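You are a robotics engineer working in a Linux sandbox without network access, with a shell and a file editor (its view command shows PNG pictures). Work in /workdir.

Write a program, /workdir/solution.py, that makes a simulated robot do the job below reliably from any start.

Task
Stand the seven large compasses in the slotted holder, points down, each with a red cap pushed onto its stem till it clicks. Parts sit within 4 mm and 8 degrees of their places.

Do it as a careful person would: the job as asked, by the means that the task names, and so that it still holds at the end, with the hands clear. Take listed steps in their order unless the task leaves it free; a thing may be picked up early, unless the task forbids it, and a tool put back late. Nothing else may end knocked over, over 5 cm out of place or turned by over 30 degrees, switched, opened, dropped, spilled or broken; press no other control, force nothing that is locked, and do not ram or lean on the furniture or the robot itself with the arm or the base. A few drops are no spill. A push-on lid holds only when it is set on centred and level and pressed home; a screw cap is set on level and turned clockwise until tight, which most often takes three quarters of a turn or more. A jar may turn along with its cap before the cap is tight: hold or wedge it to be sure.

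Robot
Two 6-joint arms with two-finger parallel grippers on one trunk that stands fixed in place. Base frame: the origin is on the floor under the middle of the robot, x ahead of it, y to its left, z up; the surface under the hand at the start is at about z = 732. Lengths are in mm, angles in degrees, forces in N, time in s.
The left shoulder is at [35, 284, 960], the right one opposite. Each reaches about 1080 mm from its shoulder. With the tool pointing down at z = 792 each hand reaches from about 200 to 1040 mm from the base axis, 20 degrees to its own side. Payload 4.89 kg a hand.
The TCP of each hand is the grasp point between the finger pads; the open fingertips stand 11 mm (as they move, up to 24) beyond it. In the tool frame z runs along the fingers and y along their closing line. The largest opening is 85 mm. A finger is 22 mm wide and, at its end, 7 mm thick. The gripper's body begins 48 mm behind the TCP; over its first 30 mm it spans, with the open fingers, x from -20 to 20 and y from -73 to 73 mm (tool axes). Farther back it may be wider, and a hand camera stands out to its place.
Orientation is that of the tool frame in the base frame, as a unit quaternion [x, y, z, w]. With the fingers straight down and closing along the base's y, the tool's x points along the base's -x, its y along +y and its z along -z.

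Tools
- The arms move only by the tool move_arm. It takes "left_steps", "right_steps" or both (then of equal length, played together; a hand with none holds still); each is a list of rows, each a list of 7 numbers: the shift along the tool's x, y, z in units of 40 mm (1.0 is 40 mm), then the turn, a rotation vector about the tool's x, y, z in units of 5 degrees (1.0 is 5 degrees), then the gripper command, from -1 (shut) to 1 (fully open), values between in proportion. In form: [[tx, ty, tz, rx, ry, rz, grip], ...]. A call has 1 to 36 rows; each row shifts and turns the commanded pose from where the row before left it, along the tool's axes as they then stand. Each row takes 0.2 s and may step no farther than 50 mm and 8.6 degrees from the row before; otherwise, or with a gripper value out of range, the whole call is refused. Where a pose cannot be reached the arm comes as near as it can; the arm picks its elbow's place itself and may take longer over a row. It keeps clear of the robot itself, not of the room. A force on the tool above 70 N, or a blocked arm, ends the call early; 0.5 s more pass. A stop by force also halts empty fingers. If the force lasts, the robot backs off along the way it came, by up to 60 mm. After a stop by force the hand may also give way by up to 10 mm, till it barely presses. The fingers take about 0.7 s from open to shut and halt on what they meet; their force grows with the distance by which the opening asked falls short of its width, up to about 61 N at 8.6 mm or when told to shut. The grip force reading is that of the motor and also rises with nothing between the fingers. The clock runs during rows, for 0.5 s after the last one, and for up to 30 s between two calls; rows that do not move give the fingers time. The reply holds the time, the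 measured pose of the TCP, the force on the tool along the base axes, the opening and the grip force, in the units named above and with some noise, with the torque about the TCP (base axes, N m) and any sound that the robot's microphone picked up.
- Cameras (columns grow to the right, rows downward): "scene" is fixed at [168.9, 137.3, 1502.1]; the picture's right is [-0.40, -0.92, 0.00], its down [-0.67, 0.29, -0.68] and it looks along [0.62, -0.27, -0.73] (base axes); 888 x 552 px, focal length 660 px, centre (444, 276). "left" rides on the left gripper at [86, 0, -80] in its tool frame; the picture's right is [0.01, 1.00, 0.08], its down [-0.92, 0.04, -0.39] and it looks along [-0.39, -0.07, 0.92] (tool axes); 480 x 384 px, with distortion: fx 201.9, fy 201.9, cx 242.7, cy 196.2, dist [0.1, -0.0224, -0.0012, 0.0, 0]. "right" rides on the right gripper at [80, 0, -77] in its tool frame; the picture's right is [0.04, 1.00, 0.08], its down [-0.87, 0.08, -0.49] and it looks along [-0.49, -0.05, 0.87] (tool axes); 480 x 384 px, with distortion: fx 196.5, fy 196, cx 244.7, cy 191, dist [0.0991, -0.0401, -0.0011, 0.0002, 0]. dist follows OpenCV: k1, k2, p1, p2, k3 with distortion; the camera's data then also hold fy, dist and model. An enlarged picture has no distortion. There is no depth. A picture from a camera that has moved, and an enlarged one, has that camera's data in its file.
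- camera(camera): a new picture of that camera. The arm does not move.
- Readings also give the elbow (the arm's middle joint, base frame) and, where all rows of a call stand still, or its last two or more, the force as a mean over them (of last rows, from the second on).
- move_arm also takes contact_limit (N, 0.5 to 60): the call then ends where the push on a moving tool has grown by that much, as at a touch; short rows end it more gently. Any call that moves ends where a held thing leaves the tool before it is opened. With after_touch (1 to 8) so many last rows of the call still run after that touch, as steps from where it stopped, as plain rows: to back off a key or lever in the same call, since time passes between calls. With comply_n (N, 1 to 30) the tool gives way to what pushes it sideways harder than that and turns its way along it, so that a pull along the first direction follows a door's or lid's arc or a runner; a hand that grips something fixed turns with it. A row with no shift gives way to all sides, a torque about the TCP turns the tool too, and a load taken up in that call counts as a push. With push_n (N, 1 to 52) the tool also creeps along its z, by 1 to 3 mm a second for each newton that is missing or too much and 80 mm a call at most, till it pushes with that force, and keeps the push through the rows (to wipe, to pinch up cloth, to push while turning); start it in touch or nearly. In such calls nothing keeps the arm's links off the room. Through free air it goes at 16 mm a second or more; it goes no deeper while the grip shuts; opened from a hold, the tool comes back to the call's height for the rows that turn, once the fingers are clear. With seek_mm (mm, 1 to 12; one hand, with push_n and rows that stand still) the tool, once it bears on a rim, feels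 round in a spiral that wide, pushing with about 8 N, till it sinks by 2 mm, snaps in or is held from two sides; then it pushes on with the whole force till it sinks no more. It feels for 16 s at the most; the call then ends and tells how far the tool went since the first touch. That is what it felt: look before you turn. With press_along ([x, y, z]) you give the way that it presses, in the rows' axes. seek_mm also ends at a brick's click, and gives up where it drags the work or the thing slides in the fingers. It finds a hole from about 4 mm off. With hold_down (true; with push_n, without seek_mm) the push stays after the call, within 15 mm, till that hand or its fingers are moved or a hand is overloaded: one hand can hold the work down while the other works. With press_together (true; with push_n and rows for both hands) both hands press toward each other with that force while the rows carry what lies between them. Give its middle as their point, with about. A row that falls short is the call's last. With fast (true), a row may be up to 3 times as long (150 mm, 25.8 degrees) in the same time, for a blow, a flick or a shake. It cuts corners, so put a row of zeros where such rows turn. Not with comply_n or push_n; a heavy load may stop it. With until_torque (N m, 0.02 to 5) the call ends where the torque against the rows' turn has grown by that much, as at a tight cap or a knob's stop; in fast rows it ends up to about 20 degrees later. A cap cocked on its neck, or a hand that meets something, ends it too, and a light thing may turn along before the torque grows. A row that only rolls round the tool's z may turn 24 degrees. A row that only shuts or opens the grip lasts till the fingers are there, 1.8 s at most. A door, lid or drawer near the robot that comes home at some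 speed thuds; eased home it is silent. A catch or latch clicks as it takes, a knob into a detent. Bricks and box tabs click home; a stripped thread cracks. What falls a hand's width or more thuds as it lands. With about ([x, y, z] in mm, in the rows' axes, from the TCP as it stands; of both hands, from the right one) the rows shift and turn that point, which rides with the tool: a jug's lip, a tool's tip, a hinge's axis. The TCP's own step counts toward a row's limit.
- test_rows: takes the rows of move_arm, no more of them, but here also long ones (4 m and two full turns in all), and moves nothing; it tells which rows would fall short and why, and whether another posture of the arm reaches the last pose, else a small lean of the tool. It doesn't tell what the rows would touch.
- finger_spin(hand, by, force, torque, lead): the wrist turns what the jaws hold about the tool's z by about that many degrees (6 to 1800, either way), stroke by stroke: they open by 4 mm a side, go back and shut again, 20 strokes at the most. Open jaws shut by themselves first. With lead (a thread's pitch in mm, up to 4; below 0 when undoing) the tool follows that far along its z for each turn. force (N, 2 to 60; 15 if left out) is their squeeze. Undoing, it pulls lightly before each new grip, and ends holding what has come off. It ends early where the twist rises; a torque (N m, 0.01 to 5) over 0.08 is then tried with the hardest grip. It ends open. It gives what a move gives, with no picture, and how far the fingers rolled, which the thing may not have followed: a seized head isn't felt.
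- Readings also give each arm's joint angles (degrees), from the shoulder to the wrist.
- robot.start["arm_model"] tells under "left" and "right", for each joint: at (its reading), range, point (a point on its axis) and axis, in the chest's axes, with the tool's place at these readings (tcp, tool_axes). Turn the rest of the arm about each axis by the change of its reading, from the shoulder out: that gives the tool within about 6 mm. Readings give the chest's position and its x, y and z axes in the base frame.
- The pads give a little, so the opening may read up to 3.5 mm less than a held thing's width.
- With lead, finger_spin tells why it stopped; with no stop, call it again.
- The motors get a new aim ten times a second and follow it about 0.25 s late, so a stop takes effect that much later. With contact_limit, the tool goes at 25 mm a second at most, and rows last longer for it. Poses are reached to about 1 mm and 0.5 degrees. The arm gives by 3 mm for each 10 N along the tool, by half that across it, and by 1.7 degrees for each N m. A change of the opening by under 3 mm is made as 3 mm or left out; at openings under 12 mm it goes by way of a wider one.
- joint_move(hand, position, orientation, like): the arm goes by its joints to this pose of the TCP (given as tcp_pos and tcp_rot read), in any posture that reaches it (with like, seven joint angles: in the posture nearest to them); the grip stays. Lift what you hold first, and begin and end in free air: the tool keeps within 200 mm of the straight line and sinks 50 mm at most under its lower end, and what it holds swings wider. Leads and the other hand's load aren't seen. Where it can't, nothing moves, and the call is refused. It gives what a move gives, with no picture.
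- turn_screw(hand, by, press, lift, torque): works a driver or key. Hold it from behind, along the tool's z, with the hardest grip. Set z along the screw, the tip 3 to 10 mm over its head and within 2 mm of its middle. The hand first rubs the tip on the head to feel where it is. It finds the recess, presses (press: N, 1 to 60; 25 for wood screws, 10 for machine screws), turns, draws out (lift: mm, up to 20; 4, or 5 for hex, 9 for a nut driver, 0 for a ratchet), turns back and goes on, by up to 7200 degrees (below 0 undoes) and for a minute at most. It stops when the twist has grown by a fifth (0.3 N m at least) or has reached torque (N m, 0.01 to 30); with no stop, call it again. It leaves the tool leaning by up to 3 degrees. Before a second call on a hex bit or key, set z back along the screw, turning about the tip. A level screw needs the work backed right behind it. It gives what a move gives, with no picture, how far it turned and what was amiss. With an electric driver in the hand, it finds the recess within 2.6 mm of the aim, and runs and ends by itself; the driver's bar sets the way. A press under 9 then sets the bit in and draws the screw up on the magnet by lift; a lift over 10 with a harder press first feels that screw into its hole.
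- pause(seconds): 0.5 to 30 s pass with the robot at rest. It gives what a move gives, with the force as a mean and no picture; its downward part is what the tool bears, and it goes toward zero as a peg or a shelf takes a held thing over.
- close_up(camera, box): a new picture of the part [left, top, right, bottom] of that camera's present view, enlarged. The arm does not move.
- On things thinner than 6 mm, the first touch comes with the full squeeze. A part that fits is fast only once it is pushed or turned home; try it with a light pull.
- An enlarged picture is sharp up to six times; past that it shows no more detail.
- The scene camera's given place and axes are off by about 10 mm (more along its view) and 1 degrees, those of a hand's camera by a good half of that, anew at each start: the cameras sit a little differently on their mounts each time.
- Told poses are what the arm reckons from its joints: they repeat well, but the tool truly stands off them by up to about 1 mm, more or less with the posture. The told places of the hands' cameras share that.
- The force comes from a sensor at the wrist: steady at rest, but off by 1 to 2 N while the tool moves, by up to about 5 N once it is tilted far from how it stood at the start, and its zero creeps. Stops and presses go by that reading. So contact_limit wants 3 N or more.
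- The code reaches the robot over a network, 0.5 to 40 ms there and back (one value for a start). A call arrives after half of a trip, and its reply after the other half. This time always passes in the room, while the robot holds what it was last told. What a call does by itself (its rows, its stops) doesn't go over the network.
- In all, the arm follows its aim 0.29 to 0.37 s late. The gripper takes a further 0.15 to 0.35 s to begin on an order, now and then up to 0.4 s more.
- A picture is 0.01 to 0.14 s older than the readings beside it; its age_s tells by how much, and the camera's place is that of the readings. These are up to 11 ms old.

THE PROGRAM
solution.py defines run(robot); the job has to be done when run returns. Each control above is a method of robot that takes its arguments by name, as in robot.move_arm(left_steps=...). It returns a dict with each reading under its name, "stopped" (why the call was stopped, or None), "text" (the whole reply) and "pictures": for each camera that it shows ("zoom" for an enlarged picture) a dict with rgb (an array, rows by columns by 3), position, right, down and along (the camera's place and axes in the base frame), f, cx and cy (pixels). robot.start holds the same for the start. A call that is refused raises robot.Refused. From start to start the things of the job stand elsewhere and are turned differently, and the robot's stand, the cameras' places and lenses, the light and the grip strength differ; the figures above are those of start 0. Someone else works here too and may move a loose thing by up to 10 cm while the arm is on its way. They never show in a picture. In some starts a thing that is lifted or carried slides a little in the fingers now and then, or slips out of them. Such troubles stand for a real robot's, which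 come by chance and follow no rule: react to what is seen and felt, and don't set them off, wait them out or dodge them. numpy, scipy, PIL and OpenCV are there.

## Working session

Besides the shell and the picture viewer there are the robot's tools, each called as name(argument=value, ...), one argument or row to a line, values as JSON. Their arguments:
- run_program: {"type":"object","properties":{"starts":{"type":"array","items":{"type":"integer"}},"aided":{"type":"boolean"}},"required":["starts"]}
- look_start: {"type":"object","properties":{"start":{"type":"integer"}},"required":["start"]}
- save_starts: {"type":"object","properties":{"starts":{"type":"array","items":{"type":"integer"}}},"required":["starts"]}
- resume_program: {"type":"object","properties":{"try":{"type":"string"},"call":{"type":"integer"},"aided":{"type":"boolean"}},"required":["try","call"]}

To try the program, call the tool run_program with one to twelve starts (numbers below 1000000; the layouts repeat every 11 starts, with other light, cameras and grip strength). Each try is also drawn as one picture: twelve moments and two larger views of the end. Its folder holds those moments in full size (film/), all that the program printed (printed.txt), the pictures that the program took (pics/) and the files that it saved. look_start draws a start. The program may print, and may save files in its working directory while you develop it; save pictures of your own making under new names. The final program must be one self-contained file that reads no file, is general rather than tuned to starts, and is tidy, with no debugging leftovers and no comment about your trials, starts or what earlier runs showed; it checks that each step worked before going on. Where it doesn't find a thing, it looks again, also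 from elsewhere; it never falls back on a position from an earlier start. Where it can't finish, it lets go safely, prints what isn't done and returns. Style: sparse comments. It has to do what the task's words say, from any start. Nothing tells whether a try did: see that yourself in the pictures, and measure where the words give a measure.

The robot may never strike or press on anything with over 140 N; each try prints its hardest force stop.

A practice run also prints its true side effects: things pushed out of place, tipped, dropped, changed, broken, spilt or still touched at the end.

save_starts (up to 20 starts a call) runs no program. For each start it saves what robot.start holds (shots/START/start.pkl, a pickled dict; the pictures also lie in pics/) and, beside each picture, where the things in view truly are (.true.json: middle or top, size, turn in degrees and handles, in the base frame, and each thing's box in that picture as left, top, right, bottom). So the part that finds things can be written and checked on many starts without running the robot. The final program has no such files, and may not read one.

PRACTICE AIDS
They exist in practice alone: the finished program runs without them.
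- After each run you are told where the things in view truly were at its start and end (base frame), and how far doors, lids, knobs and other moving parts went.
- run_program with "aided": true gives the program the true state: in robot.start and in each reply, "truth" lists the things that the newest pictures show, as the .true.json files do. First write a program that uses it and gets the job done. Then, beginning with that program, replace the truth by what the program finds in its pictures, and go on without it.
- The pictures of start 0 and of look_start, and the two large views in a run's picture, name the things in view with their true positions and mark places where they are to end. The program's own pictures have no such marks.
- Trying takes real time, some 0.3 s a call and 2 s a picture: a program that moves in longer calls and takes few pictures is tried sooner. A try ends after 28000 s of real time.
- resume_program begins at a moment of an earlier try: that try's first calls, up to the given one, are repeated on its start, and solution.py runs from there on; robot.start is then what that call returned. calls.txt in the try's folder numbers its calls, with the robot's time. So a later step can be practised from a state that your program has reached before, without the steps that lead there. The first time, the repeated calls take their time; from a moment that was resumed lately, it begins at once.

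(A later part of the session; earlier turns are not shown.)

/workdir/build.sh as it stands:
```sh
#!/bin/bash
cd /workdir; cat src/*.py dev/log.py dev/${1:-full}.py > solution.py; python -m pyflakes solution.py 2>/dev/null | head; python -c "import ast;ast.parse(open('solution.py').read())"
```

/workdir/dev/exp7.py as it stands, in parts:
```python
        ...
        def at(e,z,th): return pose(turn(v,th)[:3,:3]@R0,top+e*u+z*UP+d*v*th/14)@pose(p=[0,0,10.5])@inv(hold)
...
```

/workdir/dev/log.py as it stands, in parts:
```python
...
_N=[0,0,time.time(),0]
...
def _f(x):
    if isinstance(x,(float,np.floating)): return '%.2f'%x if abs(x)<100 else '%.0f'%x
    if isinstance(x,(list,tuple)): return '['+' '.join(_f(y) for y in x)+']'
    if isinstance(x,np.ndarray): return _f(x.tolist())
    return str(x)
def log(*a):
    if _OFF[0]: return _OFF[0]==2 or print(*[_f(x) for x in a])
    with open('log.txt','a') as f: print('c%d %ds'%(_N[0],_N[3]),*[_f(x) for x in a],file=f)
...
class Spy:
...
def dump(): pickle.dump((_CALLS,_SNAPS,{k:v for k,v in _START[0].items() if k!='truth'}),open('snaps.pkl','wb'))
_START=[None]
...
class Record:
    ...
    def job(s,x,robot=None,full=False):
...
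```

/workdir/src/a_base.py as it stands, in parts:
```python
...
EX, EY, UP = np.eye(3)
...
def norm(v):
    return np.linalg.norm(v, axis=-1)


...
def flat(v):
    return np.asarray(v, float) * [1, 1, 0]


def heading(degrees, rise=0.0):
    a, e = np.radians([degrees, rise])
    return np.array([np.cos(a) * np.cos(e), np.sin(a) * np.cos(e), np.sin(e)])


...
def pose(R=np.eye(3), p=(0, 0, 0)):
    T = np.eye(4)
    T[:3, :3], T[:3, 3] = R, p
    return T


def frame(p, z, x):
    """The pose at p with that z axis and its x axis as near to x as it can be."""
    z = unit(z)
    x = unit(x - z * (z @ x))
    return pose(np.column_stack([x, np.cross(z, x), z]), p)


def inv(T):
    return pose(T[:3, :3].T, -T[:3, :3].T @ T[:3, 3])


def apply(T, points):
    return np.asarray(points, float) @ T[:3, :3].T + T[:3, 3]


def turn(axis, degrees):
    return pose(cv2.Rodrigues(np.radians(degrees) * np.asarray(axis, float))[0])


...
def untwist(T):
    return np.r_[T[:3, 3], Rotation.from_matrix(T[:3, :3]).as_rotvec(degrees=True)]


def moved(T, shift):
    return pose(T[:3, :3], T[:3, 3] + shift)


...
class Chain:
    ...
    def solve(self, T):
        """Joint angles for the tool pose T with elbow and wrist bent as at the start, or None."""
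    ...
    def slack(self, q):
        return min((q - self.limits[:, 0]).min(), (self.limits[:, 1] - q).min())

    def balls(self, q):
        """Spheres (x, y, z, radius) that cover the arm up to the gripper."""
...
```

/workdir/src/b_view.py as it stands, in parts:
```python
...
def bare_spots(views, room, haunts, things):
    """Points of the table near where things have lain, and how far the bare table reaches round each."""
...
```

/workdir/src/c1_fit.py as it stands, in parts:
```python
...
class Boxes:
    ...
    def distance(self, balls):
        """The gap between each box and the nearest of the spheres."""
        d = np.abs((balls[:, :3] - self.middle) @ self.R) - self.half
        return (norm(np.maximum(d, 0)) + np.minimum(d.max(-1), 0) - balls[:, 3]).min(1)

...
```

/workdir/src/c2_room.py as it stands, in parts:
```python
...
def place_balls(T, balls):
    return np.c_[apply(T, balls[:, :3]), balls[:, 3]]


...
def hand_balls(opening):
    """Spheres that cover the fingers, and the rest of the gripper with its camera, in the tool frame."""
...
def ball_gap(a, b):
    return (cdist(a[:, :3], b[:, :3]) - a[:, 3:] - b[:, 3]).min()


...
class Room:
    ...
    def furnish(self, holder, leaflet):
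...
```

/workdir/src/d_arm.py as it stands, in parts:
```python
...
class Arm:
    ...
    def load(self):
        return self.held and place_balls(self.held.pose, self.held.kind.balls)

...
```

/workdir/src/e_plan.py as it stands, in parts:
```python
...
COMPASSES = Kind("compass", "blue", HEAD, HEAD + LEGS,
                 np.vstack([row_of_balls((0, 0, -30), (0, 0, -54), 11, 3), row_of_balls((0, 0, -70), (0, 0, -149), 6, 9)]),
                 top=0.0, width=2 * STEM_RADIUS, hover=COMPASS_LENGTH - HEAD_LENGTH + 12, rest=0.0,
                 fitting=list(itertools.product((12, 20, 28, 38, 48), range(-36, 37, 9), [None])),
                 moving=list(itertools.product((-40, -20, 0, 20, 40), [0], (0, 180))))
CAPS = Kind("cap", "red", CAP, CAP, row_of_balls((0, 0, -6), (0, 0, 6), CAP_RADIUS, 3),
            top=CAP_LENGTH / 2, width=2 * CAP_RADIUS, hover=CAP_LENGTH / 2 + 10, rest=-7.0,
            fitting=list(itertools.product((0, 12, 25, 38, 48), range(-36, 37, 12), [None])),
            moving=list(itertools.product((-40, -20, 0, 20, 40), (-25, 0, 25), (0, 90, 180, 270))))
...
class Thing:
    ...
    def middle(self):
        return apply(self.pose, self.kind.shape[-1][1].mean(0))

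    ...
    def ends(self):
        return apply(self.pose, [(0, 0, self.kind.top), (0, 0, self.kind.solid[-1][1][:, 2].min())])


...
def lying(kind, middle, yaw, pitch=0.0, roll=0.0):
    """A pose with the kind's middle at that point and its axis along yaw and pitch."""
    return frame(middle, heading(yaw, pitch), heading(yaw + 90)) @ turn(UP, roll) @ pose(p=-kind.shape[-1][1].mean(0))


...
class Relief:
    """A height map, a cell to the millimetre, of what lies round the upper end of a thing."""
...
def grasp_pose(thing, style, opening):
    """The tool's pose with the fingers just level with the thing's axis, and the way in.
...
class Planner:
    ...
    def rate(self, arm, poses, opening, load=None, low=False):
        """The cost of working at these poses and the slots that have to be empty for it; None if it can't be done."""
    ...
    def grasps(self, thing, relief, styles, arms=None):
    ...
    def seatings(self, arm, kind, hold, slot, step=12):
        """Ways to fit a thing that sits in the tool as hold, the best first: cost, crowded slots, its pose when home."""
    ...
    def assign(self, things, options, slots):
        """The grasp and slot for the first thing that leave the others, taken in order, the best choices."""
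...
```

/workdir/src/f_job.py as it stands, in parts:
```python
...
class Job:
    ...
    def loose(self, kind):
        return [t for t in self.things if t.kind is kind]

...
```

```bash
cd /workdir && grep -e options -e PLAN -e MOVE -e SETBACK -e 'put down' -e '^c[0-9]* [0-9]*s holder' -e stock runs/021_start2/log.txt | cut -c1-230 | head -40; echo; grep -e options -e PLAN -e MOVE -e SETBACK -e 'put down' -e '^c[0-9]* [0-9]*s holder' -e stock runs/021_start4/log.txt | cut -c1-230 | head -50
```

```text
c30 52s holder fit [0.99 0.99 1.00 0.99] [[-0.70 -1.11 0.09] [-0.82 -1.15 0.14] [0.25 0.64 -0.13] [1.26 1.60 -0.13]]
c30 52s holder [755 -191 844] [0.99 0.11 -0.00] 108
c46 63s stock compass [[891 -64.00 755] [974 -74.00 755] [925 -77.00 755] [1013 -95.00 755] [855 -44.00 756] [816 -31.00 755] [775 -18.00 755]]
c66 63s stock cap [[698 -122 739] [616 -82.00 740] [702 -142 739] [590 -132 740] [522 -20.00 740] [649 -119 739] [511 -252 740]]
c66 63s options [[[891 -64.00] 0 []] [[974 -74.00] 0 []] [[925 -77.00] 0 []] [[1013 -95.00] 0 []] [[855 -44.00] 15 4.48] [[816 -31.00] 22 3.67] [[775 -18.00] 28 2.57]]
c66 63s PLAN [855 -43.59 756] left [20 -18 None] 5.35 slot 0
c94 117s options [[[891 -64.00] 0 []] [[974 -74.00] 0 []] [[925 -77.00] 0 []] [[1013 -95.00] 0 []] [[816 -31.00] 18 3.67] [[775 -18.00] 22 2.57]]
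c94 117s PLAN [816 -31.00 755] left [20 -9 None] 4.23 slot 1
c132 164s options [[[891 -64.00] 0 []] [[974 -74.00] 0 []] [[925 -77.00] 0 []] [[1013 -95.00] 0 []] [[775 -18.00] 21 2.57]]
c132 164s PLAN [775 -18.14 755] left [28 0 None] 2.57 slot 2
c159 209s options [[[891 -64.00] 0 []] [[974 -74.00] 0 []] [[925 -77.00] 0 []] [[1013 -95.00] 0 []]]
c159 209s MOVE [891 -64.07 755] right [0 0 0] 2.30
c172 243s put down [890 -65.20 757] -0.10 True
c177 247s options [[[974 -74.00] 0 []] [[925 -77.00] 0 []] [[1013 -95.00] 0 []] [[890 -64.00] 0 []]]
c177 247s MOVE [890 -64.11 756] right [0 0 0] 13.24
c189 270s put down [890 -65.29 757] -0.20 True
c194 274s options [[[974 -74.00] 0 []] [[925 -77.00] 0 []] [[1013 -95.00] 0 []] [[890 -64.00] 0 []]]
c194 274s MOVE [890 -64.42 756] right [0 0 0] 24.23
c206 298s put down [891 -64.79 757] -0.40 True
c265 357s stock compass [[925 -77.00 754] [892 -65.00 755] [973 -74.00 754] [1013 -95.00 754]]
c286 357s stock cap [[703 -142 739] [699 -122 740] [617 -82.00 740] [590 -132 740] [523 -20.00 740] [650 -119 740] [511 -252 740]]
c286 357s options [[[925 -77.00] 0 []] [[892 -65.00] 0 []] [[973 -74.00] 0 []] [[1013 -95.00] 0 []]]
c286 357s MOVE [892 -64.62 755] right [0 0 0] 35.27
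c297 391s put down [892 -64.93 758] -0.20 True
c301 395s options [[[925 -77.00] 0 []] [[973 -74.00] 0 []] [[1013 -95.00] 0 []] [[892 -64.00] 0 []]]
c301 395s MOVE [892 -64.49 756] right [0 0 0] 46.11
c312 418s put down [891 -64.49 757] -0.40 True
c316 422s options [[[925 -77.00] 0 []] [[973 -74.00] 0 []] [[1013 -95.00] 0 []] [[892 -64.00] 0 []]]
c316 422s MOVE [892 -63.81 756] right [0 0 0] 56.90
c327 446s put down [892 -64.21 758] 0.00 True
c383 500s stock compass [[925 -77.00 755] [893 -64.00 755] [973 -74.00 755] [1013 -95.00 754]]
c404 500s stock cap [[703 -142 739] [699 -122 740] [617 -81.00 740] [590 -132 740] [523 -20.00 740] [511 -251 740] [650 -119 740]]
c404 500s options [[[925 -77.00] 0 []] [[893 -64.00] 0 []] [[973 -74.00] 0 []] [[1013 -95.00] 0 []]]
c404 500s MOVE [893 -63.54 755] right [0 0 0] 67.71
c415 534s put down [892 -64.37 758] 0.10 True
c419 537s options [[[925 -77.00] 0 []] [[973 -74.00] 0 []] [[1013 -95.00] 0 []] [[892 -63.00] 0 []]]
c419 537s MOVE [892 -63.33 756] right [0 0 0] 78.55
c430 561s put down [892 -63.89 758] -0.20 True
c434 565s options [[[925 -77.00] 0 []] [[973 -74.00] 0 []] [[1013 -95.00] 0 []] [[893 -63.00] 0 []]]
c434 565s MOVE [893 -63.23 756] right [0 0 0] 89.23

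c30 54s holder fit [1.00 1.00 1.00 1.00] [[-0.37 0.59 0.41] [-0.04 0.69 0.76] [0.09 -0.74 -0.73] [0.34 -0.53 -0.42]]
c30 54s holder [733 -293 845] [1.00 -0.01 -0.00] 106
c50 67s stock compass [[986 -155 758] [945 -162 757] [853 -160 758] [899 -153 758] [814 -152 758] [768 -129 758] [1023 -175 753]]
c70 75s stock cap [[674 -37.00 743] [629 -257 747] [527 -51.00 743] [532 -97.00 743] [694 -92.00 743] [613 -58.00 743] [522 -344 743]]
c70 75s options [[[986 -155] 4 4.42] [[945 -162] 4 4.50] [[853 -160] 2 5.27] [[899 -153] 5 4.36] [[814 -152] 6 4.26] [[768 -129] 18 2.65] [[1023 -175] 0 []]]
c70 75s PLAN [945 -162 757] right [12 0 None] 4.50 slot 0
c91 126s options [[[986 -155] 4 4.42] [[853 -160] 2 5.27] [[899 -153] 5 4.36] [[814 -152] 5 4.26] [[768 -129] 15 2.65] [[1023 -175] 0 []]]
c91 126s PLAN [853 -160 758] right [12 9 None] 5.85 slot 2
c118 169s options [[[986 -155] 4 4.42] [[899 -153] 4 4.36] [[814 -152] 5 4.26] [[768 -129] 14 2.65] [[1023 -175] 0 []]]
c118 169s PLAN [986 -155 758] right [20 -9 None] 4.42 slot 4
c128 187s SETBACK the place can't be reached with this hold [run w work w fit_one w stand w bring]
c132 204s put down [985 -156 758] 0.20 True
c188 270s stock compass [[985 -155 756] [769 -130 758] [900 -154 757] [815 -152 757] [1024 -175 751]]
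c207 270s stock cap [[674 -37.00 743] [630 -258 745] [532 -97.00 743] [527 -51.00 742] [694 -92.00 743] [613 -58.00 743] [522 -344 743]]
c207 270s options [[[985 -155] 4 14.13] [[769 -130] 14 2.74] [[900 -154] 4 4.50] [[815 -152] 5 4.44] [[1024 -175] 0 []]]
c207 270s PLAN [985 -155 756] right [20 -9 None] 15.43 slot 3
c231 326s options [[[769 -130] 13 2.74] [[900 -154] 3 4.50] [[815 -152] 5 4.44] [[1024 -175] 0 []]]
c231 326s PLAN [900 -154 757] right [12 9 None] 5.70 slot 4
c258 376s options [[[769 -130] 12 2.74] [[815 -152] 5 4.44] [[1024 -175] 0 []]]
c258 376s PLAN [815 -152 757] right [12 9 None] 5.25 slot 1
c267 393s SETBACK the place can't be reached with this hold [run w work w fit_one w stand w bring]
c271 410s put down [814 -154 760] 0.40 True
c322 476s stock compass [[769 -130 758] [815 -152 757] [1024 -175 752]]
c341 476s stock cap [[674 -37.00 743] [532 -97.00 743] [527 -51.00 743] [630 -258 745] [694 -92.00 743] [613 -58.00 743] [523 -345 742]]
c341 476s options [[[769 -130] 12 2.71] [[815 -152] 5 9.92] [[1024 -175] 0 []]]
c341 476s PLAN [815 -152 757] right [12 0 None] 13.63 slot 1
c367 530s options [[[769 -130] 12 2.71] [[1024 -175] 0 []]]
c367 530s PLAN [769 -130 758] right [20 0 None] 2.71 slot 5
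c389 571s options [[[1024 -175] 0 []]]
c389 571s SETBACK no compass is found that can be taken [run w work w fit_one]
c431 639s stock compass [[1024 -175 752]]
c450 639s stock cap [[532 -97.00 743] [674 -37.00 743] [630 -258 745] [527 -51.00 743] [694 -92.00 743] [613 -58.00 743] [523 -344 743]]
c450 639s options [[[1024 -175] 0 []]]
c450 639s SETBACK no compass is found that can be taken [run w work w fit_one]
c488 692s stock compass [[1024 -175 752]]
c507 692s stock cap [[532 -97.00 743] [674 -37.00 743] [630 -258 745] [527 -51.00 743] [694 -92.00 743] [612 -58.00 743] [522 -344 743]]
c507 692s options [[[1024 -175] 0 []]]
c507 692s SETBACK no compass is found that can be taken [run w work w fit_one]
c549 753s stock compass [[1024 -175 752]]
c568 753s stock cap [[674 -37.00 743] [532 -97.00 743] [630 -258 745] [527 -51.00 743] [694 -92.00 743] [613 -58.00 743] [523 -344 743]]
c568 753s options [[[1024 -175] 0 []]]
c568 753s SETBACK no compass is found that can be taken [run w work w fit_one]
c608 812s stock compass [[1024 -175 752]]
c627 812s stock cap [[532 -97.00 743] [674 -37.00 743] [527 -51.00 744] [630 -258 745] [613 -58.00 743] [694 -92.00 743] [523 -344 743]]
c627 812s options [[[1024 -175] 0 []]]
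c627 812s SETBACK no compass is found that can be taken [run w work w fit_one]
c667 867s stock compass [[1023 -175 752]]
c686 867s stock cap [[674 -37.00 743] [630 -258 745] [532 -97.00 743] [527 -51.00 743] [694 -92.00 743] [613 -58.00 743] [523 -344 743]]
c686 867s options [[[1023 -175] 0 []]]
c686 867s SETBACK no compass is found that can be taken [run w work w fit_one]
```

```bash
cd /workdir && ls shots/2/pics; python - <<'E'
from PIL import Image
import numpy as np
ims=[Image.open(f'shots/{k}/pics/000_scene.png').resize((592,368)) for k in range(11)]
M=Image.new('RGB',(592*3,368*4))
for k,i in enumerate(ims): M.paste(i,((k%3)*592,(k//3)*368))
M.save('/tmp/m.png')
E
```

```text
000_left.json
000_left.png
000_left.true.json
000_right.json
000_right.png
000_right.true.json
000_scene.json
000_scene.png
000_scene.true.json
```

View /tmp/m.png

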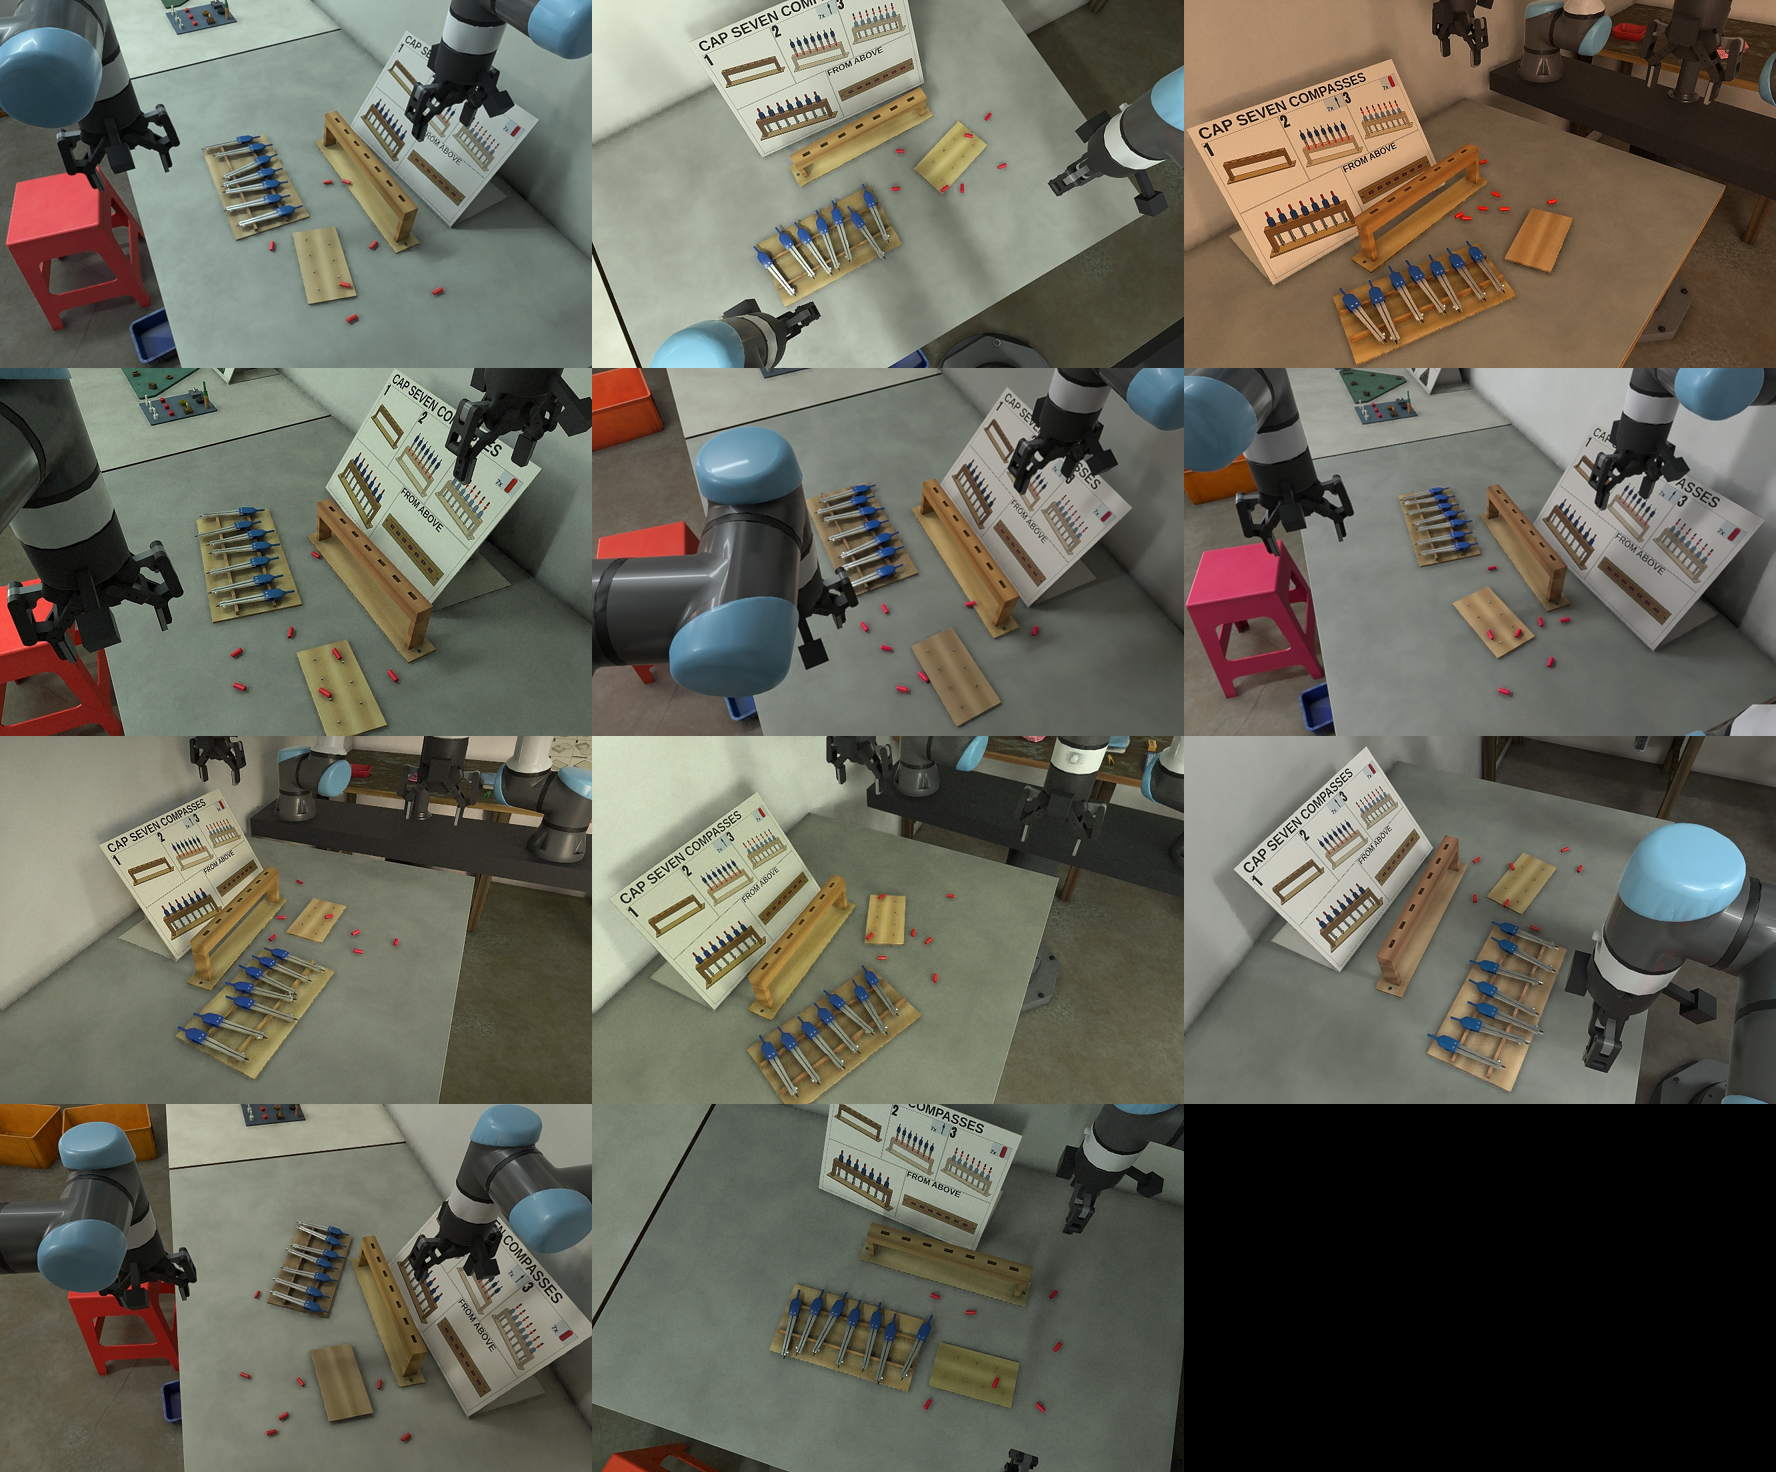

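```bash
cd /workdir && cat > /tmp/t1.py <<'E'
exec(open('/workdir/dev/lib.py').read())
rec=Record('021_start2'); x=rec.at(159,'fit_one'); j,a=rec.job(x,full=True)
print('leaflet',untwist(inv(j.room.holder)@x['leaflet'][0]),x['leaflet'][1:])
def why(arm,T,opening,load=None,low=True):
    q=arm.chain.solve(T)
    if q is None: return 'IK'
    links=arm.chain.balls(q); fingers,body=(place_balls(T,b) for b in hand_balls(opening))
    whole=np.vstack([links+[0,0,0,8],body,fingers]); high=whole[:-len(fingers)]
    return _f([(high[:,2]-high[:,3])[12:].min()-j.room.table-j.room.litter, ball_gap(whole[len(links):],links[:22])-8, j.room.solid.distance(whole[3:]).round(), 'slack',arm.chain.slack(q)])
for t in j.loose(COMPASSES):
    print(t.middle, apply(inv(j.room.holder),t.ends[0]), t.pose[:3,2]@j.room.holder[:3,:3])
    for st in [(12,0,None),(20,0,None),(12,18,None),(12,-18,None),(0,0,None)]:
        level,inw=grasp_pose(t,st,15)
        print('  ',st,[why(arm,moved(level,6*inw),15) for arm in j.arms])
tr=json.load(open('shots/2/pics/000_scene.true.json'))
for t in (tr if isinstance(tr,list) else tr['things']):
    if 'leaf' in json.dumps(t) or 'holder' in json.dumps(t) or 'rack' in json.dumps(t): print(t)
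E
python /tmp/t1.py
```

```text
leaflet [  -0.52  -55.19 -108.35   29.97   -1.57   -5.82] ((np.float64(-158.0), -200, 0), (np.float64(338.0), 0, 335))
[890.64 -64.07 755.02] [135.1   73.32 -89.05] [-0.33 -0.94 -0.  ]
   (12, 0, None) ['[17.87 136 [-8.00 174 17.00 18.00 76.00] slack 34.72]', 'IK']
   (20, 0, None) ['[17.03 143 [-17.00 156 8.00 -14.00 62.00] slack 40.23]', 'IK']
   (12, 18, None) ['IK', 'IK']
   (12, -18, None) ['[8.43 129 [-6.00 99.00 28.00 12.00 89.00] slack 48.03]', 'IK']
   (0, 0, None) ['[17.43 123 [7.00 191 29.00 64.00 98.00] slack 23.95]', 'IK']
[973.91 -73.84 755.18] [213.99  55.57 -89.05] [-0.4  -0.92 -0.01]
   (12, 0, None) ['IK', 'IK']
   (20, 0, None) ['[16.97 141 [-11.00 187 3.00 -22.00 54.00] slack 11.16]', 'IK']
   (12, 18, None) ['IK', 'IK']
   (12, -18, None) ['[8.39 129 [-16.00 148 3.00 10.00 83.00] slack 30.82]', 'IK']
   (0, 0, None) ['IK', 'IK']
[925.23 -76.95 754.67] [166.33  57.38 -89.49] [-0.37 -0.93 -0.  ]
   (12, 0, None) ['[17.41 135 [-9.00 192 4.00 8.00 69.00] slack 25.17]', 'IK']
   (20, 0, None) ['[16.56 143 [-18.00 173 -4.00 -24.00 55.00] slack 31.97]', 'IK']
   (12, 18, None) ['IK', 'IK']
   (12, -18, None) ['[7.97 129 [-16.00 114 12.00 5.00 83.00] slack 44.59]', 'IK']
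   (0, 0, None) ['[16.99 121 [1.00 180 17.00 51.00 91.00] slack 10.15]', 'IK']
[1013.4   -94.67  755.15] [259.31  27.94 -89.06] [-0.19 -0.98 -0.01]
   (12, 0, None) ['IK', 'IK']
   (20, 0, None) ['IK', 'IK']
   (12, 18, None) ['IK', 'IK']
   (12, -18, None) ['[8.37 134 [-4.00 169 -2.00 -22.00 61.00] slack 12.10]', 'IK']
   (0, 0, None) ['IK', 'IK']
{'name': 'leaflet', 'centre': [865.0, -353.0, 876.0], 'size': [443.0, 203.0, 280.0], 'yaw': -180.0, 'tilt': 0, 'foot_top_z': [736.0, 1016.0], 'box': [3, 89, 392, 429]}
```

```bash
cd /workdir && cat > /tmp/t2.py <<'E'
exec(open('/workdir/dev/lib.py').read())
rec=Record('021_start2'); x=rec.at(160,'put_down'); j,(arm,)=rec.job(x,full=True)
spots=bare_spots(j.overview,j.room,j.haunts,j.things)
im=np.clip(spots[...,3]*5,0,255).astype(np.uint8); im=np.dstack([im,im,np.where(spots[...,3]>22,0,im)])
Image.fromarray(cv2.resize(im[::-1,::-1],None,fx=3,fy=3,interpolation=0)).save('/tmp/m.png')
print((spots[...,3]>22).sum())
self=j.planner
kind, hold = arm.held.kind, arm.held.pose
leans = [frame(np.zeros(3), -UP, -EX) @ turn(EY, a) for a in sorted(range(-50, 51, 2), key=abs)]
level = min(leans, key=lambda T: max(0.02, abs((T @ hold)[2, 2])))
roomy = spots[::4, ::4].reshape(-1, 4)
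roomy = sorted(roomy[roomy[:, 3] > 22], key=lambda s: norm(s[:3] - arm.pose[:3, 3]) - 10 * min(s[3], 50))
for spot, yaw in itertools.product(roomy[:6], sorted(range(-150, 181, 30), key=abs)):
    T = turn(UP, yaw) @ level
    under = place_balls(T, np.vstack([hand_balls(arm.span)[0], arm.load * [1, 1, 1, 0] + [0, 0, 0, 5]]))
    T = moved(T, spot[:3] - flat(apply(T @ hold, kind.top * UP)) - (under[:, 2] - under[:, 3]).min() * UP)
    thing = Thing(kind, T @ hold)
    cells = (np.linspace(*thing.ends, 9)[:, :2] - spots[0, 0, :2]) / (spots[1, 1, :2] - spots[0, 0, :2])
    c=ndimage.map_coordinates(spots[..., 3], cells.T, order=1).min()
    if c>15:
        r=self.rate(arm, [T, moved(T, 30 * UP)], arm.span + 12, arm.load, low=True)
        thing.pose = lying(kind, flat(thing.middle) + (spot[2] + 5.5) * UP, np.degrees(np.arctan2(*thing.pose[1::-1, 2])))
        print(spot,yaw,c,r and r[0],[g.cost for g in self.grasps(thing, Relief(thing, [], spot[2]), [(38, 0, None)])],thing.ends[0,2]-spot[2])
E
python /tmp/t2.py
```

```text
1071
[ 770.   -120.    737.53   40.  ] -30 24.00925869617249 None [] 5.5
[ 810.   -120.    737.53   35.  ] -30 28.93236690954628 None [] 5.5
[690.   -60.   737.53  45.  ] 150 23.29888290347057 2.170120290874115 [] 5.5
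[ 790.   -120.    737.53   35.  ] -30 33.817433523028186 None [] 5.5
```

View /tmp/m.png

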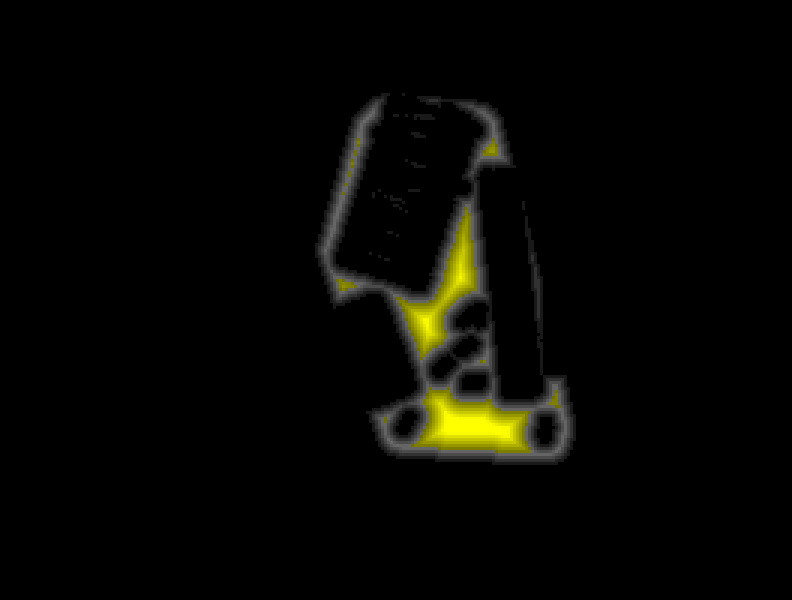

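```bash
cd /workdir; ls dev; grep -l assign dev/*.py /tmp/*.py 2>/dev/null; python - <<'E'
import json
for k in (2,13,4,15):
    tr=json.load(open(f'shots/{k}/pics/000_scene.true.json'))
    L=tr if isinstance(tr,list) else tr['things']
    print(k,[(t['name'][:9],[round(v) for v in t['centre']],t['yaw'],t['tilt']) for t in L if 'compass' in t['name'] or 'cap' in t['name']][:10])
E
```

```text
cal0.pkl
exp1.py
exp2.py
exp3.py
exp4.py
exp5.py
exp6.py
exp7.py
expbase.py
full.py
lib.py
log.py
mont.py
src_ctx2
2 [('large com', [1015, -58, 757], 175.0, 90), ('large com', [984, -39, 757], -17.0, 90), ('large com', [935, -41, 757], 164.0, 90), ('large com', [899, -28, 757], 167.0, 90), ('large com', [867, -9, 757], -20.0, 90), ('large com', [827, 4, 757], 163.0, 90), ('large com', [788, 17, 757], 161.0, 90), ('red cap', [617, -81, 741], 130.0, 90), ('red cap', [511, -251, 741], -8.0, 90), ('red cap', [703, -142, 741], -97.0, 90)]
13 [('large com', [1015, -58, 757], 175.0, 90), ('large com', [984, -39, 757], -17.0, 90), ('large com', [935, -41, 757], 164.0, 90), ('large com', [899, -28, 757], 167.0, 90), ('large com', [867, -9, 757], -20.0, 90), ('large com', [827, 4, 757], 163.0, 90), ('large com', [788, 17, 757], 161.0, 90), ('red cap', [617, -82, 741], -50.0, 90), ('red cap', [510, -251, 741], -8.0, 90), ('red cap', [710, -142, 741], -104.0, 90)]
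4 [('large com', [1023, -137, 756], -178.0, 93), ('large com', [987, -117, 759], -2.0, 90), ('large com', [951, -124, 759], 171.0, 90), ('large com', [901, -115, 759], 179.0, 90), ('large com', [851, -123, 759], 5.0, 90), ('large com', [815, -114, 759], 180.0, 90), ('large com', [768, -91, 759], -178.0, 90), ('red cap', [674, -37, 743], 9.0, 90), ('red cap', [613, -57, 743], -130.0, 90), ('red cap', [694, -91, 743], 1.0, 90)]
15 [('large com', [1023, -137, 756], -178.0, 93), ('large com', [987, -117, 759], -2.0, 90), ('large com', [951, -124, 759], 171.0, 90), ('large com', [901, -115, 759], 179.0, 90), ('large com', [851, -123, 759], 5.0, 90), ('large com', [815, -114, 759], 180.0, 90), ('large com', [768, -91, 759], -178.0, 90), ('red cap', [675, -36, 743], -171.0, 90), ('red cap', [613, -58, 743], 50.0, 90), ('red cap', [694, -91, 743], 1.0, 90)]
```

```bash
cd /workdir && cat > dev/plantest.py <<'E'
exec(open('/workdir/dev/lib.py').read())
class Fake:
    def __init__(s,k): s.start=pickle.load(open(f'/workdir/shots/{k}/start.pkl','rb'))
def truth(k):
    D={}
    for kk in (k,k+11):
      for f in glob.glob(f'/workdir/shots/{kk}/pics/*.true.json') if kk==k else ():
        tr=json.load(open(f))
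        for t in (tr if isinstance(tr,list) else tr['things']): D[t['name']]=t
    return D
def setup(k):
    D=truth(k); j=Job(Fake(k))
    h=next(t for n,t in D.items() if 'holder' in n); l=D['leaflet']
    cs=[t for n,t in D.items() if 'large compass' in n]
    table=h['foot_top_z'][0]
    along=heading(h['yaw']+90*(h['size'][1]>h['size'][0]))
    H=frame(np.r_[h['centre'][:2],table+106.5],UP,along)
    if (np.mean([c['centre'] for c in cs],0)-H[:3,3])@H[:3,1]<0: H=H@turn(UP,180)
    L=frame(np.r_[l['centre'][:2],table],UP,heading(l['yaw']+90*(l['size'][1]>l['size'][0])))
    if L[:3,1]@H[:3,1]<0: L=L@turn(UP,180)
    w=max(l['size'][:2])/2+25
    j.room.furnish(H,(L@pose(p=[0,min(l['size'][:2])/2+4,0])@turn(EX,30),(-w,-200,0),(w,0,335)))
    for c in cs:
        yaw=c['yaw']+90
        if heading(yaw)@H[:3,1]>0: yaw+=180
        T=frame(np.array(c['centre'],float)-1.5*UP,heading(yaw),heading(yaw+90))@pose(p=[0,0,77.5])
        j.things.append(Thing(COMPASSES,T))
    for n,c in D.items():
        if 'red cap' in n: j.things.append(Thing(CAPS,frame(np.r_[c['centre'][:2],table+4.5],heading(c['yaw']+90),heading(c['yaw']))))
    return j
if __name__=='__main__':
  for k in map(int,sys.argv[1:]):
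    j=setup(k); kind=COMPASSES; out=[f'== {k} n={len(j.loose(kind))} leaf '+_f(untwist(inv(j.room.holder)@j.room.leaflet[0]))]; t0=time.time()
    while j.loose(kind):
        things=j.loose(kind)
        options={t:[g for g in j.grasps(t,kind.fitting)] for t in things}
        things=sorted((t for t in things if options[t]),key=lambda t:apply(inv(j.room.holder),t.middle)[1]); grasp=None
        for _ in things:
            grasp,slot=j.planner.assign(things,[options[t] for t in things],np.flatnonzero(~j.room.filled))
            if grasp: break
            things=things[1:]+things[:1]
        if not grasp: out.append('  STUCK '+_f([(t.middle.round(),len(o)) for t,o in options.items()])); break
        s=j.planner.seatings(grasp.arm,kind,inv(grasp.tool)@things[0].pose,slot)[0][0]
        out.append('  '+_f([things[0].middle[:2].round(),len(options[things[0]]),grasp.arm.name,grasp.style[:2],grasp.cost,'slot',slot,s]))
        j.things.remove(things[0]); j.room.filled[slot]=True
    print('\n'.join(out),'\n   t',round(time.time()-t0))
E
nproc; for k in 0 1 2 3 4 5 6 7 8 9 10; do echo $k; done | xargs -P 4 -n 1 python dev/plantest.py
```

```text
2Traceback (most recent call last):
  File "/workdir/dev/plantest.py", line 33, in <module>
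    j=setup(k); kind=COMPASSES; out=[f'== {k} n={len(j.loose(kind))} leaf '+_f(untwist(inv(j.room.holder)@j.room.leaflet[0]))]; t0=time.time()
  File "/workdir/dev/plantest.py", line 13, in setup
    h=next(t for n,t in D.items() if 'holder' in n); l=D['leaflet']
StopIteration
Traceback (most recent call last):
  File "/workdir/dev/plantest.py", line 33, in <module>
    j=setup(k); kind=COMPASSES; out=[f'== {k} n={len(j.loose(kind))} leaf '+_f(untwist(inv(j.room.holder)@j.room.leaflet[0]))]; t0=time.time()
  File "/workdir/dev/plantest.py", line 13, in setup
    h=next(t for n,t in D.items() if 'holder' in n); l=D['leaflet']
StopIteration
Traceback (most recent call last):
  File "/workdir/dev/plantest.py", line 33, in <module>
    j=setup(k); kind=COMPASSES; out=[f'== {k} n={len(j.loose(kind))} leaf '+_f(untwist(inv(j.room.holder)@j.room.leaflet[0]))]; t0=time.time()
  File "/workdir/dev/plantest.py", line 13, in setup
    h=next(t for n,t in D.items() if 'holder' in n); l=D['leaflet']
StopIteration
Traceback (most recent call last):
  File "/workdir/dev/plantest.py", line 33, in <module>
    j=setup(k); kind=COMPASSES; out=[f'== {k} n={len(j.loose(kind))} leaf '+_f(untwist(inv(j.room.holder)@j.room.leaflet[0]))]; t0=time.time()
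  File "/workdir/dev/plantest.py", line 13, in setup
    h=next(t for n,t in D.items() if 'holder' in n); l=D['leaflet']
StopIteration
Traceback (most recent call last):
  File "/workdir/dev/plantest.py", line 33, in <module>
    j=setup(k); kind=COMPASSES; out=[f'== {k} n={len(j.loose(kind))} leaf '+_f(untwist(inv(j.room.holder)@j.room.leaflet[0]))]; t0=time.time()
  File "/workdir/dev/plantest.py", line 13, in setup
    h=next(t for n,t in D.items() if 'holder' in n); l=D['leaflet']
StopIteration
Traceback (most recent call last):
  File "/workdir/dev/plantest.py", line 33, in <module>
    j=setup(k); kind=COMPASSES; out=[f'== {k} n={len(j.loose(kind))} leaf '+_f(untwist(inv(j.room.holder)@j.room.leaflet[0]))]; t0=time.time()
  File "/workdir/dev/plantest.py", line 13, in setup
    h=next(t for n,t in D.items() if 'holder' in n); l=D['leaflet']
StopIteration
Traceback (most recent call last):
  File "/workdir/dev/plantest.py", line 33, in <module>
    j=setup(k); kind=COMPASSES; out=[f'== {k} n={len(j.loose(kind))} leaf '+_f(untwist(inv(j.room.holder)@j.room.leaflet[0]))]; t0=time.time()
  File "/workdir/dev/plantest.py", line 13, in setup
    h=next(t for n,t in D.items() if 'holder' in n); l=D['leaflet']
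StopIteration
Traceback (most recent call last):
  File "/workdir/dev/plantest.py", line 33, in <module>
    j=setup(k); kind=COMPASSES; out=[f'== {k} n={len(j.loose(kind))} leaf '+_f(untwist(inv(j.room.holder)@j.room.leaflet[0]))]; t0=time.time()
  File "/workdir/dev/plantest.py", line 13, in setup
    h=next(t for n,t in D.items() if 'holder' in n); l=D['leaflet']
StopIteration
Traceback (most recent call last):
  File "/workdir/dev/plantest.py", line 33, in <module>
    j=setup(k); kind=COMPASSES; out=[f'== {k} n={len(j.loose(kind))} leaf '+_f(untwist(inv(j.room.holder)@j.room.leaflet[0]))]; t0=time.time()
  File "/workdir/dev/plantest.py", line 13, in setup
    h=next(t for n,t in D.items() if 'holder' in n); l=D['leaflet']
StopIteration
Traceback (most recent call last):
  File "/workdir/dev/plantest.py", line 33, in <module>
    j=setup(k); kind=COMPASSES; out=[f'== {k} n={len(j.loose(kind))} leaf '+_f(untwist(inv(j.room.holder)@j.room.leaflet[0]))]; t0=time.time()
  File "/workdir/dev/plantest.py", line 13, in setup
    h=next(t for n,t in D.items() if 'holder' in n); l=D['leaflet']
StopIteration
Traceback (most recent call last):
  File "/workdir/dev/plantest.py", line 33, in <module>
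    j=setup(k); kind=COMPASSES; out=[f'== {k} n={len(j.loose(kind))} leaf '+_f(untwist(inv(j.room.holder)@j.room.leaflet[0]))]; t0=time.time()
  File "/workdir/dev/plantest.py", line 13, in setup
    h=next(t for n,t in D.items() if 'holder' in n); l=D['leaflet']
StopIteration
```

```bash
cd /workdir && python - <<'E'
import json,glob
tr=json.load(open('shots/2/pics/000_scene.true.json'))
print(type(tr), tr.keys() if isinstance(tr,dict) else '')
for t in (tr if isinstance(tr,list) else tr['things']):
    if 'red cap' not in t['name']: print(str(t)[:220])
if isinstance(tr,dict):
    for k in tr:
        if k!='things': print(k,str(tr[k])[:900])
E
ls /tmp/*.pkl; ls runs | tr '\n' ' '
```

```text
<class 'dict'> dict_keys(['time_s', 'things'])
{'name': 'large compass', 'centre': [1015.0, -58.0, 757.0], 'size': [22.0, 12.0, 155.0], 'yaw': 175.0, 'tilt': 90, 'foot_top_z': [751.0, 763.0], 'box': [233, 432, 301, 517]}
{'name': 'large compass', 'centre': [984.0, -39.0, 757.0], 'size': [22.0, 12.0, 155.0], 'yaw': -17.0, 'tilt': 90, 'foot_top_z': [751.0, 763.0], 'box': [276, 420, 324, 515]}
{'name': 'large compass', 'centre': [935.0, -41.0, 757.0], 'size': [22.0, 12.0, 155.0], 'yaw': 164.0, 'tilt': 90, 'foot_top_z': [751.0, 763.0], 'box': [306, 398, 356, 486]}
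{'name': 'large compass', 'centre': [899.0, -28.0, 757.0], 'size': [22.0, 12.0, 155.0], 'yaw': 167.0, 'tilt': 90, 'foot_top_z': [751.0, 763.0], 'box': [332, 390, 391, 473]}
{'name': 'large compass', 'centre': [867.0, -9.0, 757.0], 'size': [22.0, 12.0, 155.0], 'yaw': -20.0, 'tilt': 90, 'foot_top_z': [751.0, 763.0], 'box': [367, 382, 418, 468]}
{'name': 'large compass', 'centre': [827.0, 4.0, 757.0], 'size': [22.0, 12.0, 155.0], 'yaw': 163.0, 'tilt': 90, 'foot_top_z': [751.0, 763.0], 'box': [393, 372, 450, 453]}
{'name': 'large compass', 'centre': [788.0, 17.0, 757.0], 'size': [22.0, 12.0, 155.0], 'yaw': 161.0, 'tilt': 90, 'foot_top_z': [751.0, 763.0], 'box': [423, 361, 479, 442]}
{'name': 'leaflet', 'centre': [865.0, -353.0, 876.0], 'size': [443.0, 203.0, 280.0], 'yaw': -180.0, 'tilt': 0, 'foot_top_z': [736.0, 1016.0], 'box': [3, 89, 392, 429]}
{'name': 'peg board', 'centre': [641.0, 38.0, 742.0], 'size': [170.0, 95.0, 11.0], 'yaw': 21.0, 'tilt': 180, 'foot_top_z': [736.0, 747.0], 'box': [481, 312, 583, 409]}
time_s 0.0
002_start2 003_start0 004_start1 004_start10 004_start2 004_start3 005_start0 006_start0 007_start0 008_start0 009_start0 009_start1 009_start2 009_start4 010_start0 011_start0 012_start0 013_start0 014_start0 015_start0 016_start0 017_start0 018_start0 019_start0 020_start0 020_start1 021_start0 021_start1 021_start2 021_start4 022_start0 ls: cannot access '/tmp/*.pkl': No such file or directory
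```

```bash
cd /workdir && cat > dev/survey.py <<'E'
def run(robot):
    _START[0]=robot.start
    job=Job(Spy(robot))
    class Done(Exception): pass
    def stop(*a): raise Done()
    job.grasps=stop
    try: job.run()
    except Done: pass
    except Exception: print(traceback.format_exc()[-600:]); log(traceback.format_exc())
    dump(); log('real',time.time()-_N[2])
E
./build.sh survey
```

```text
(no output)
```

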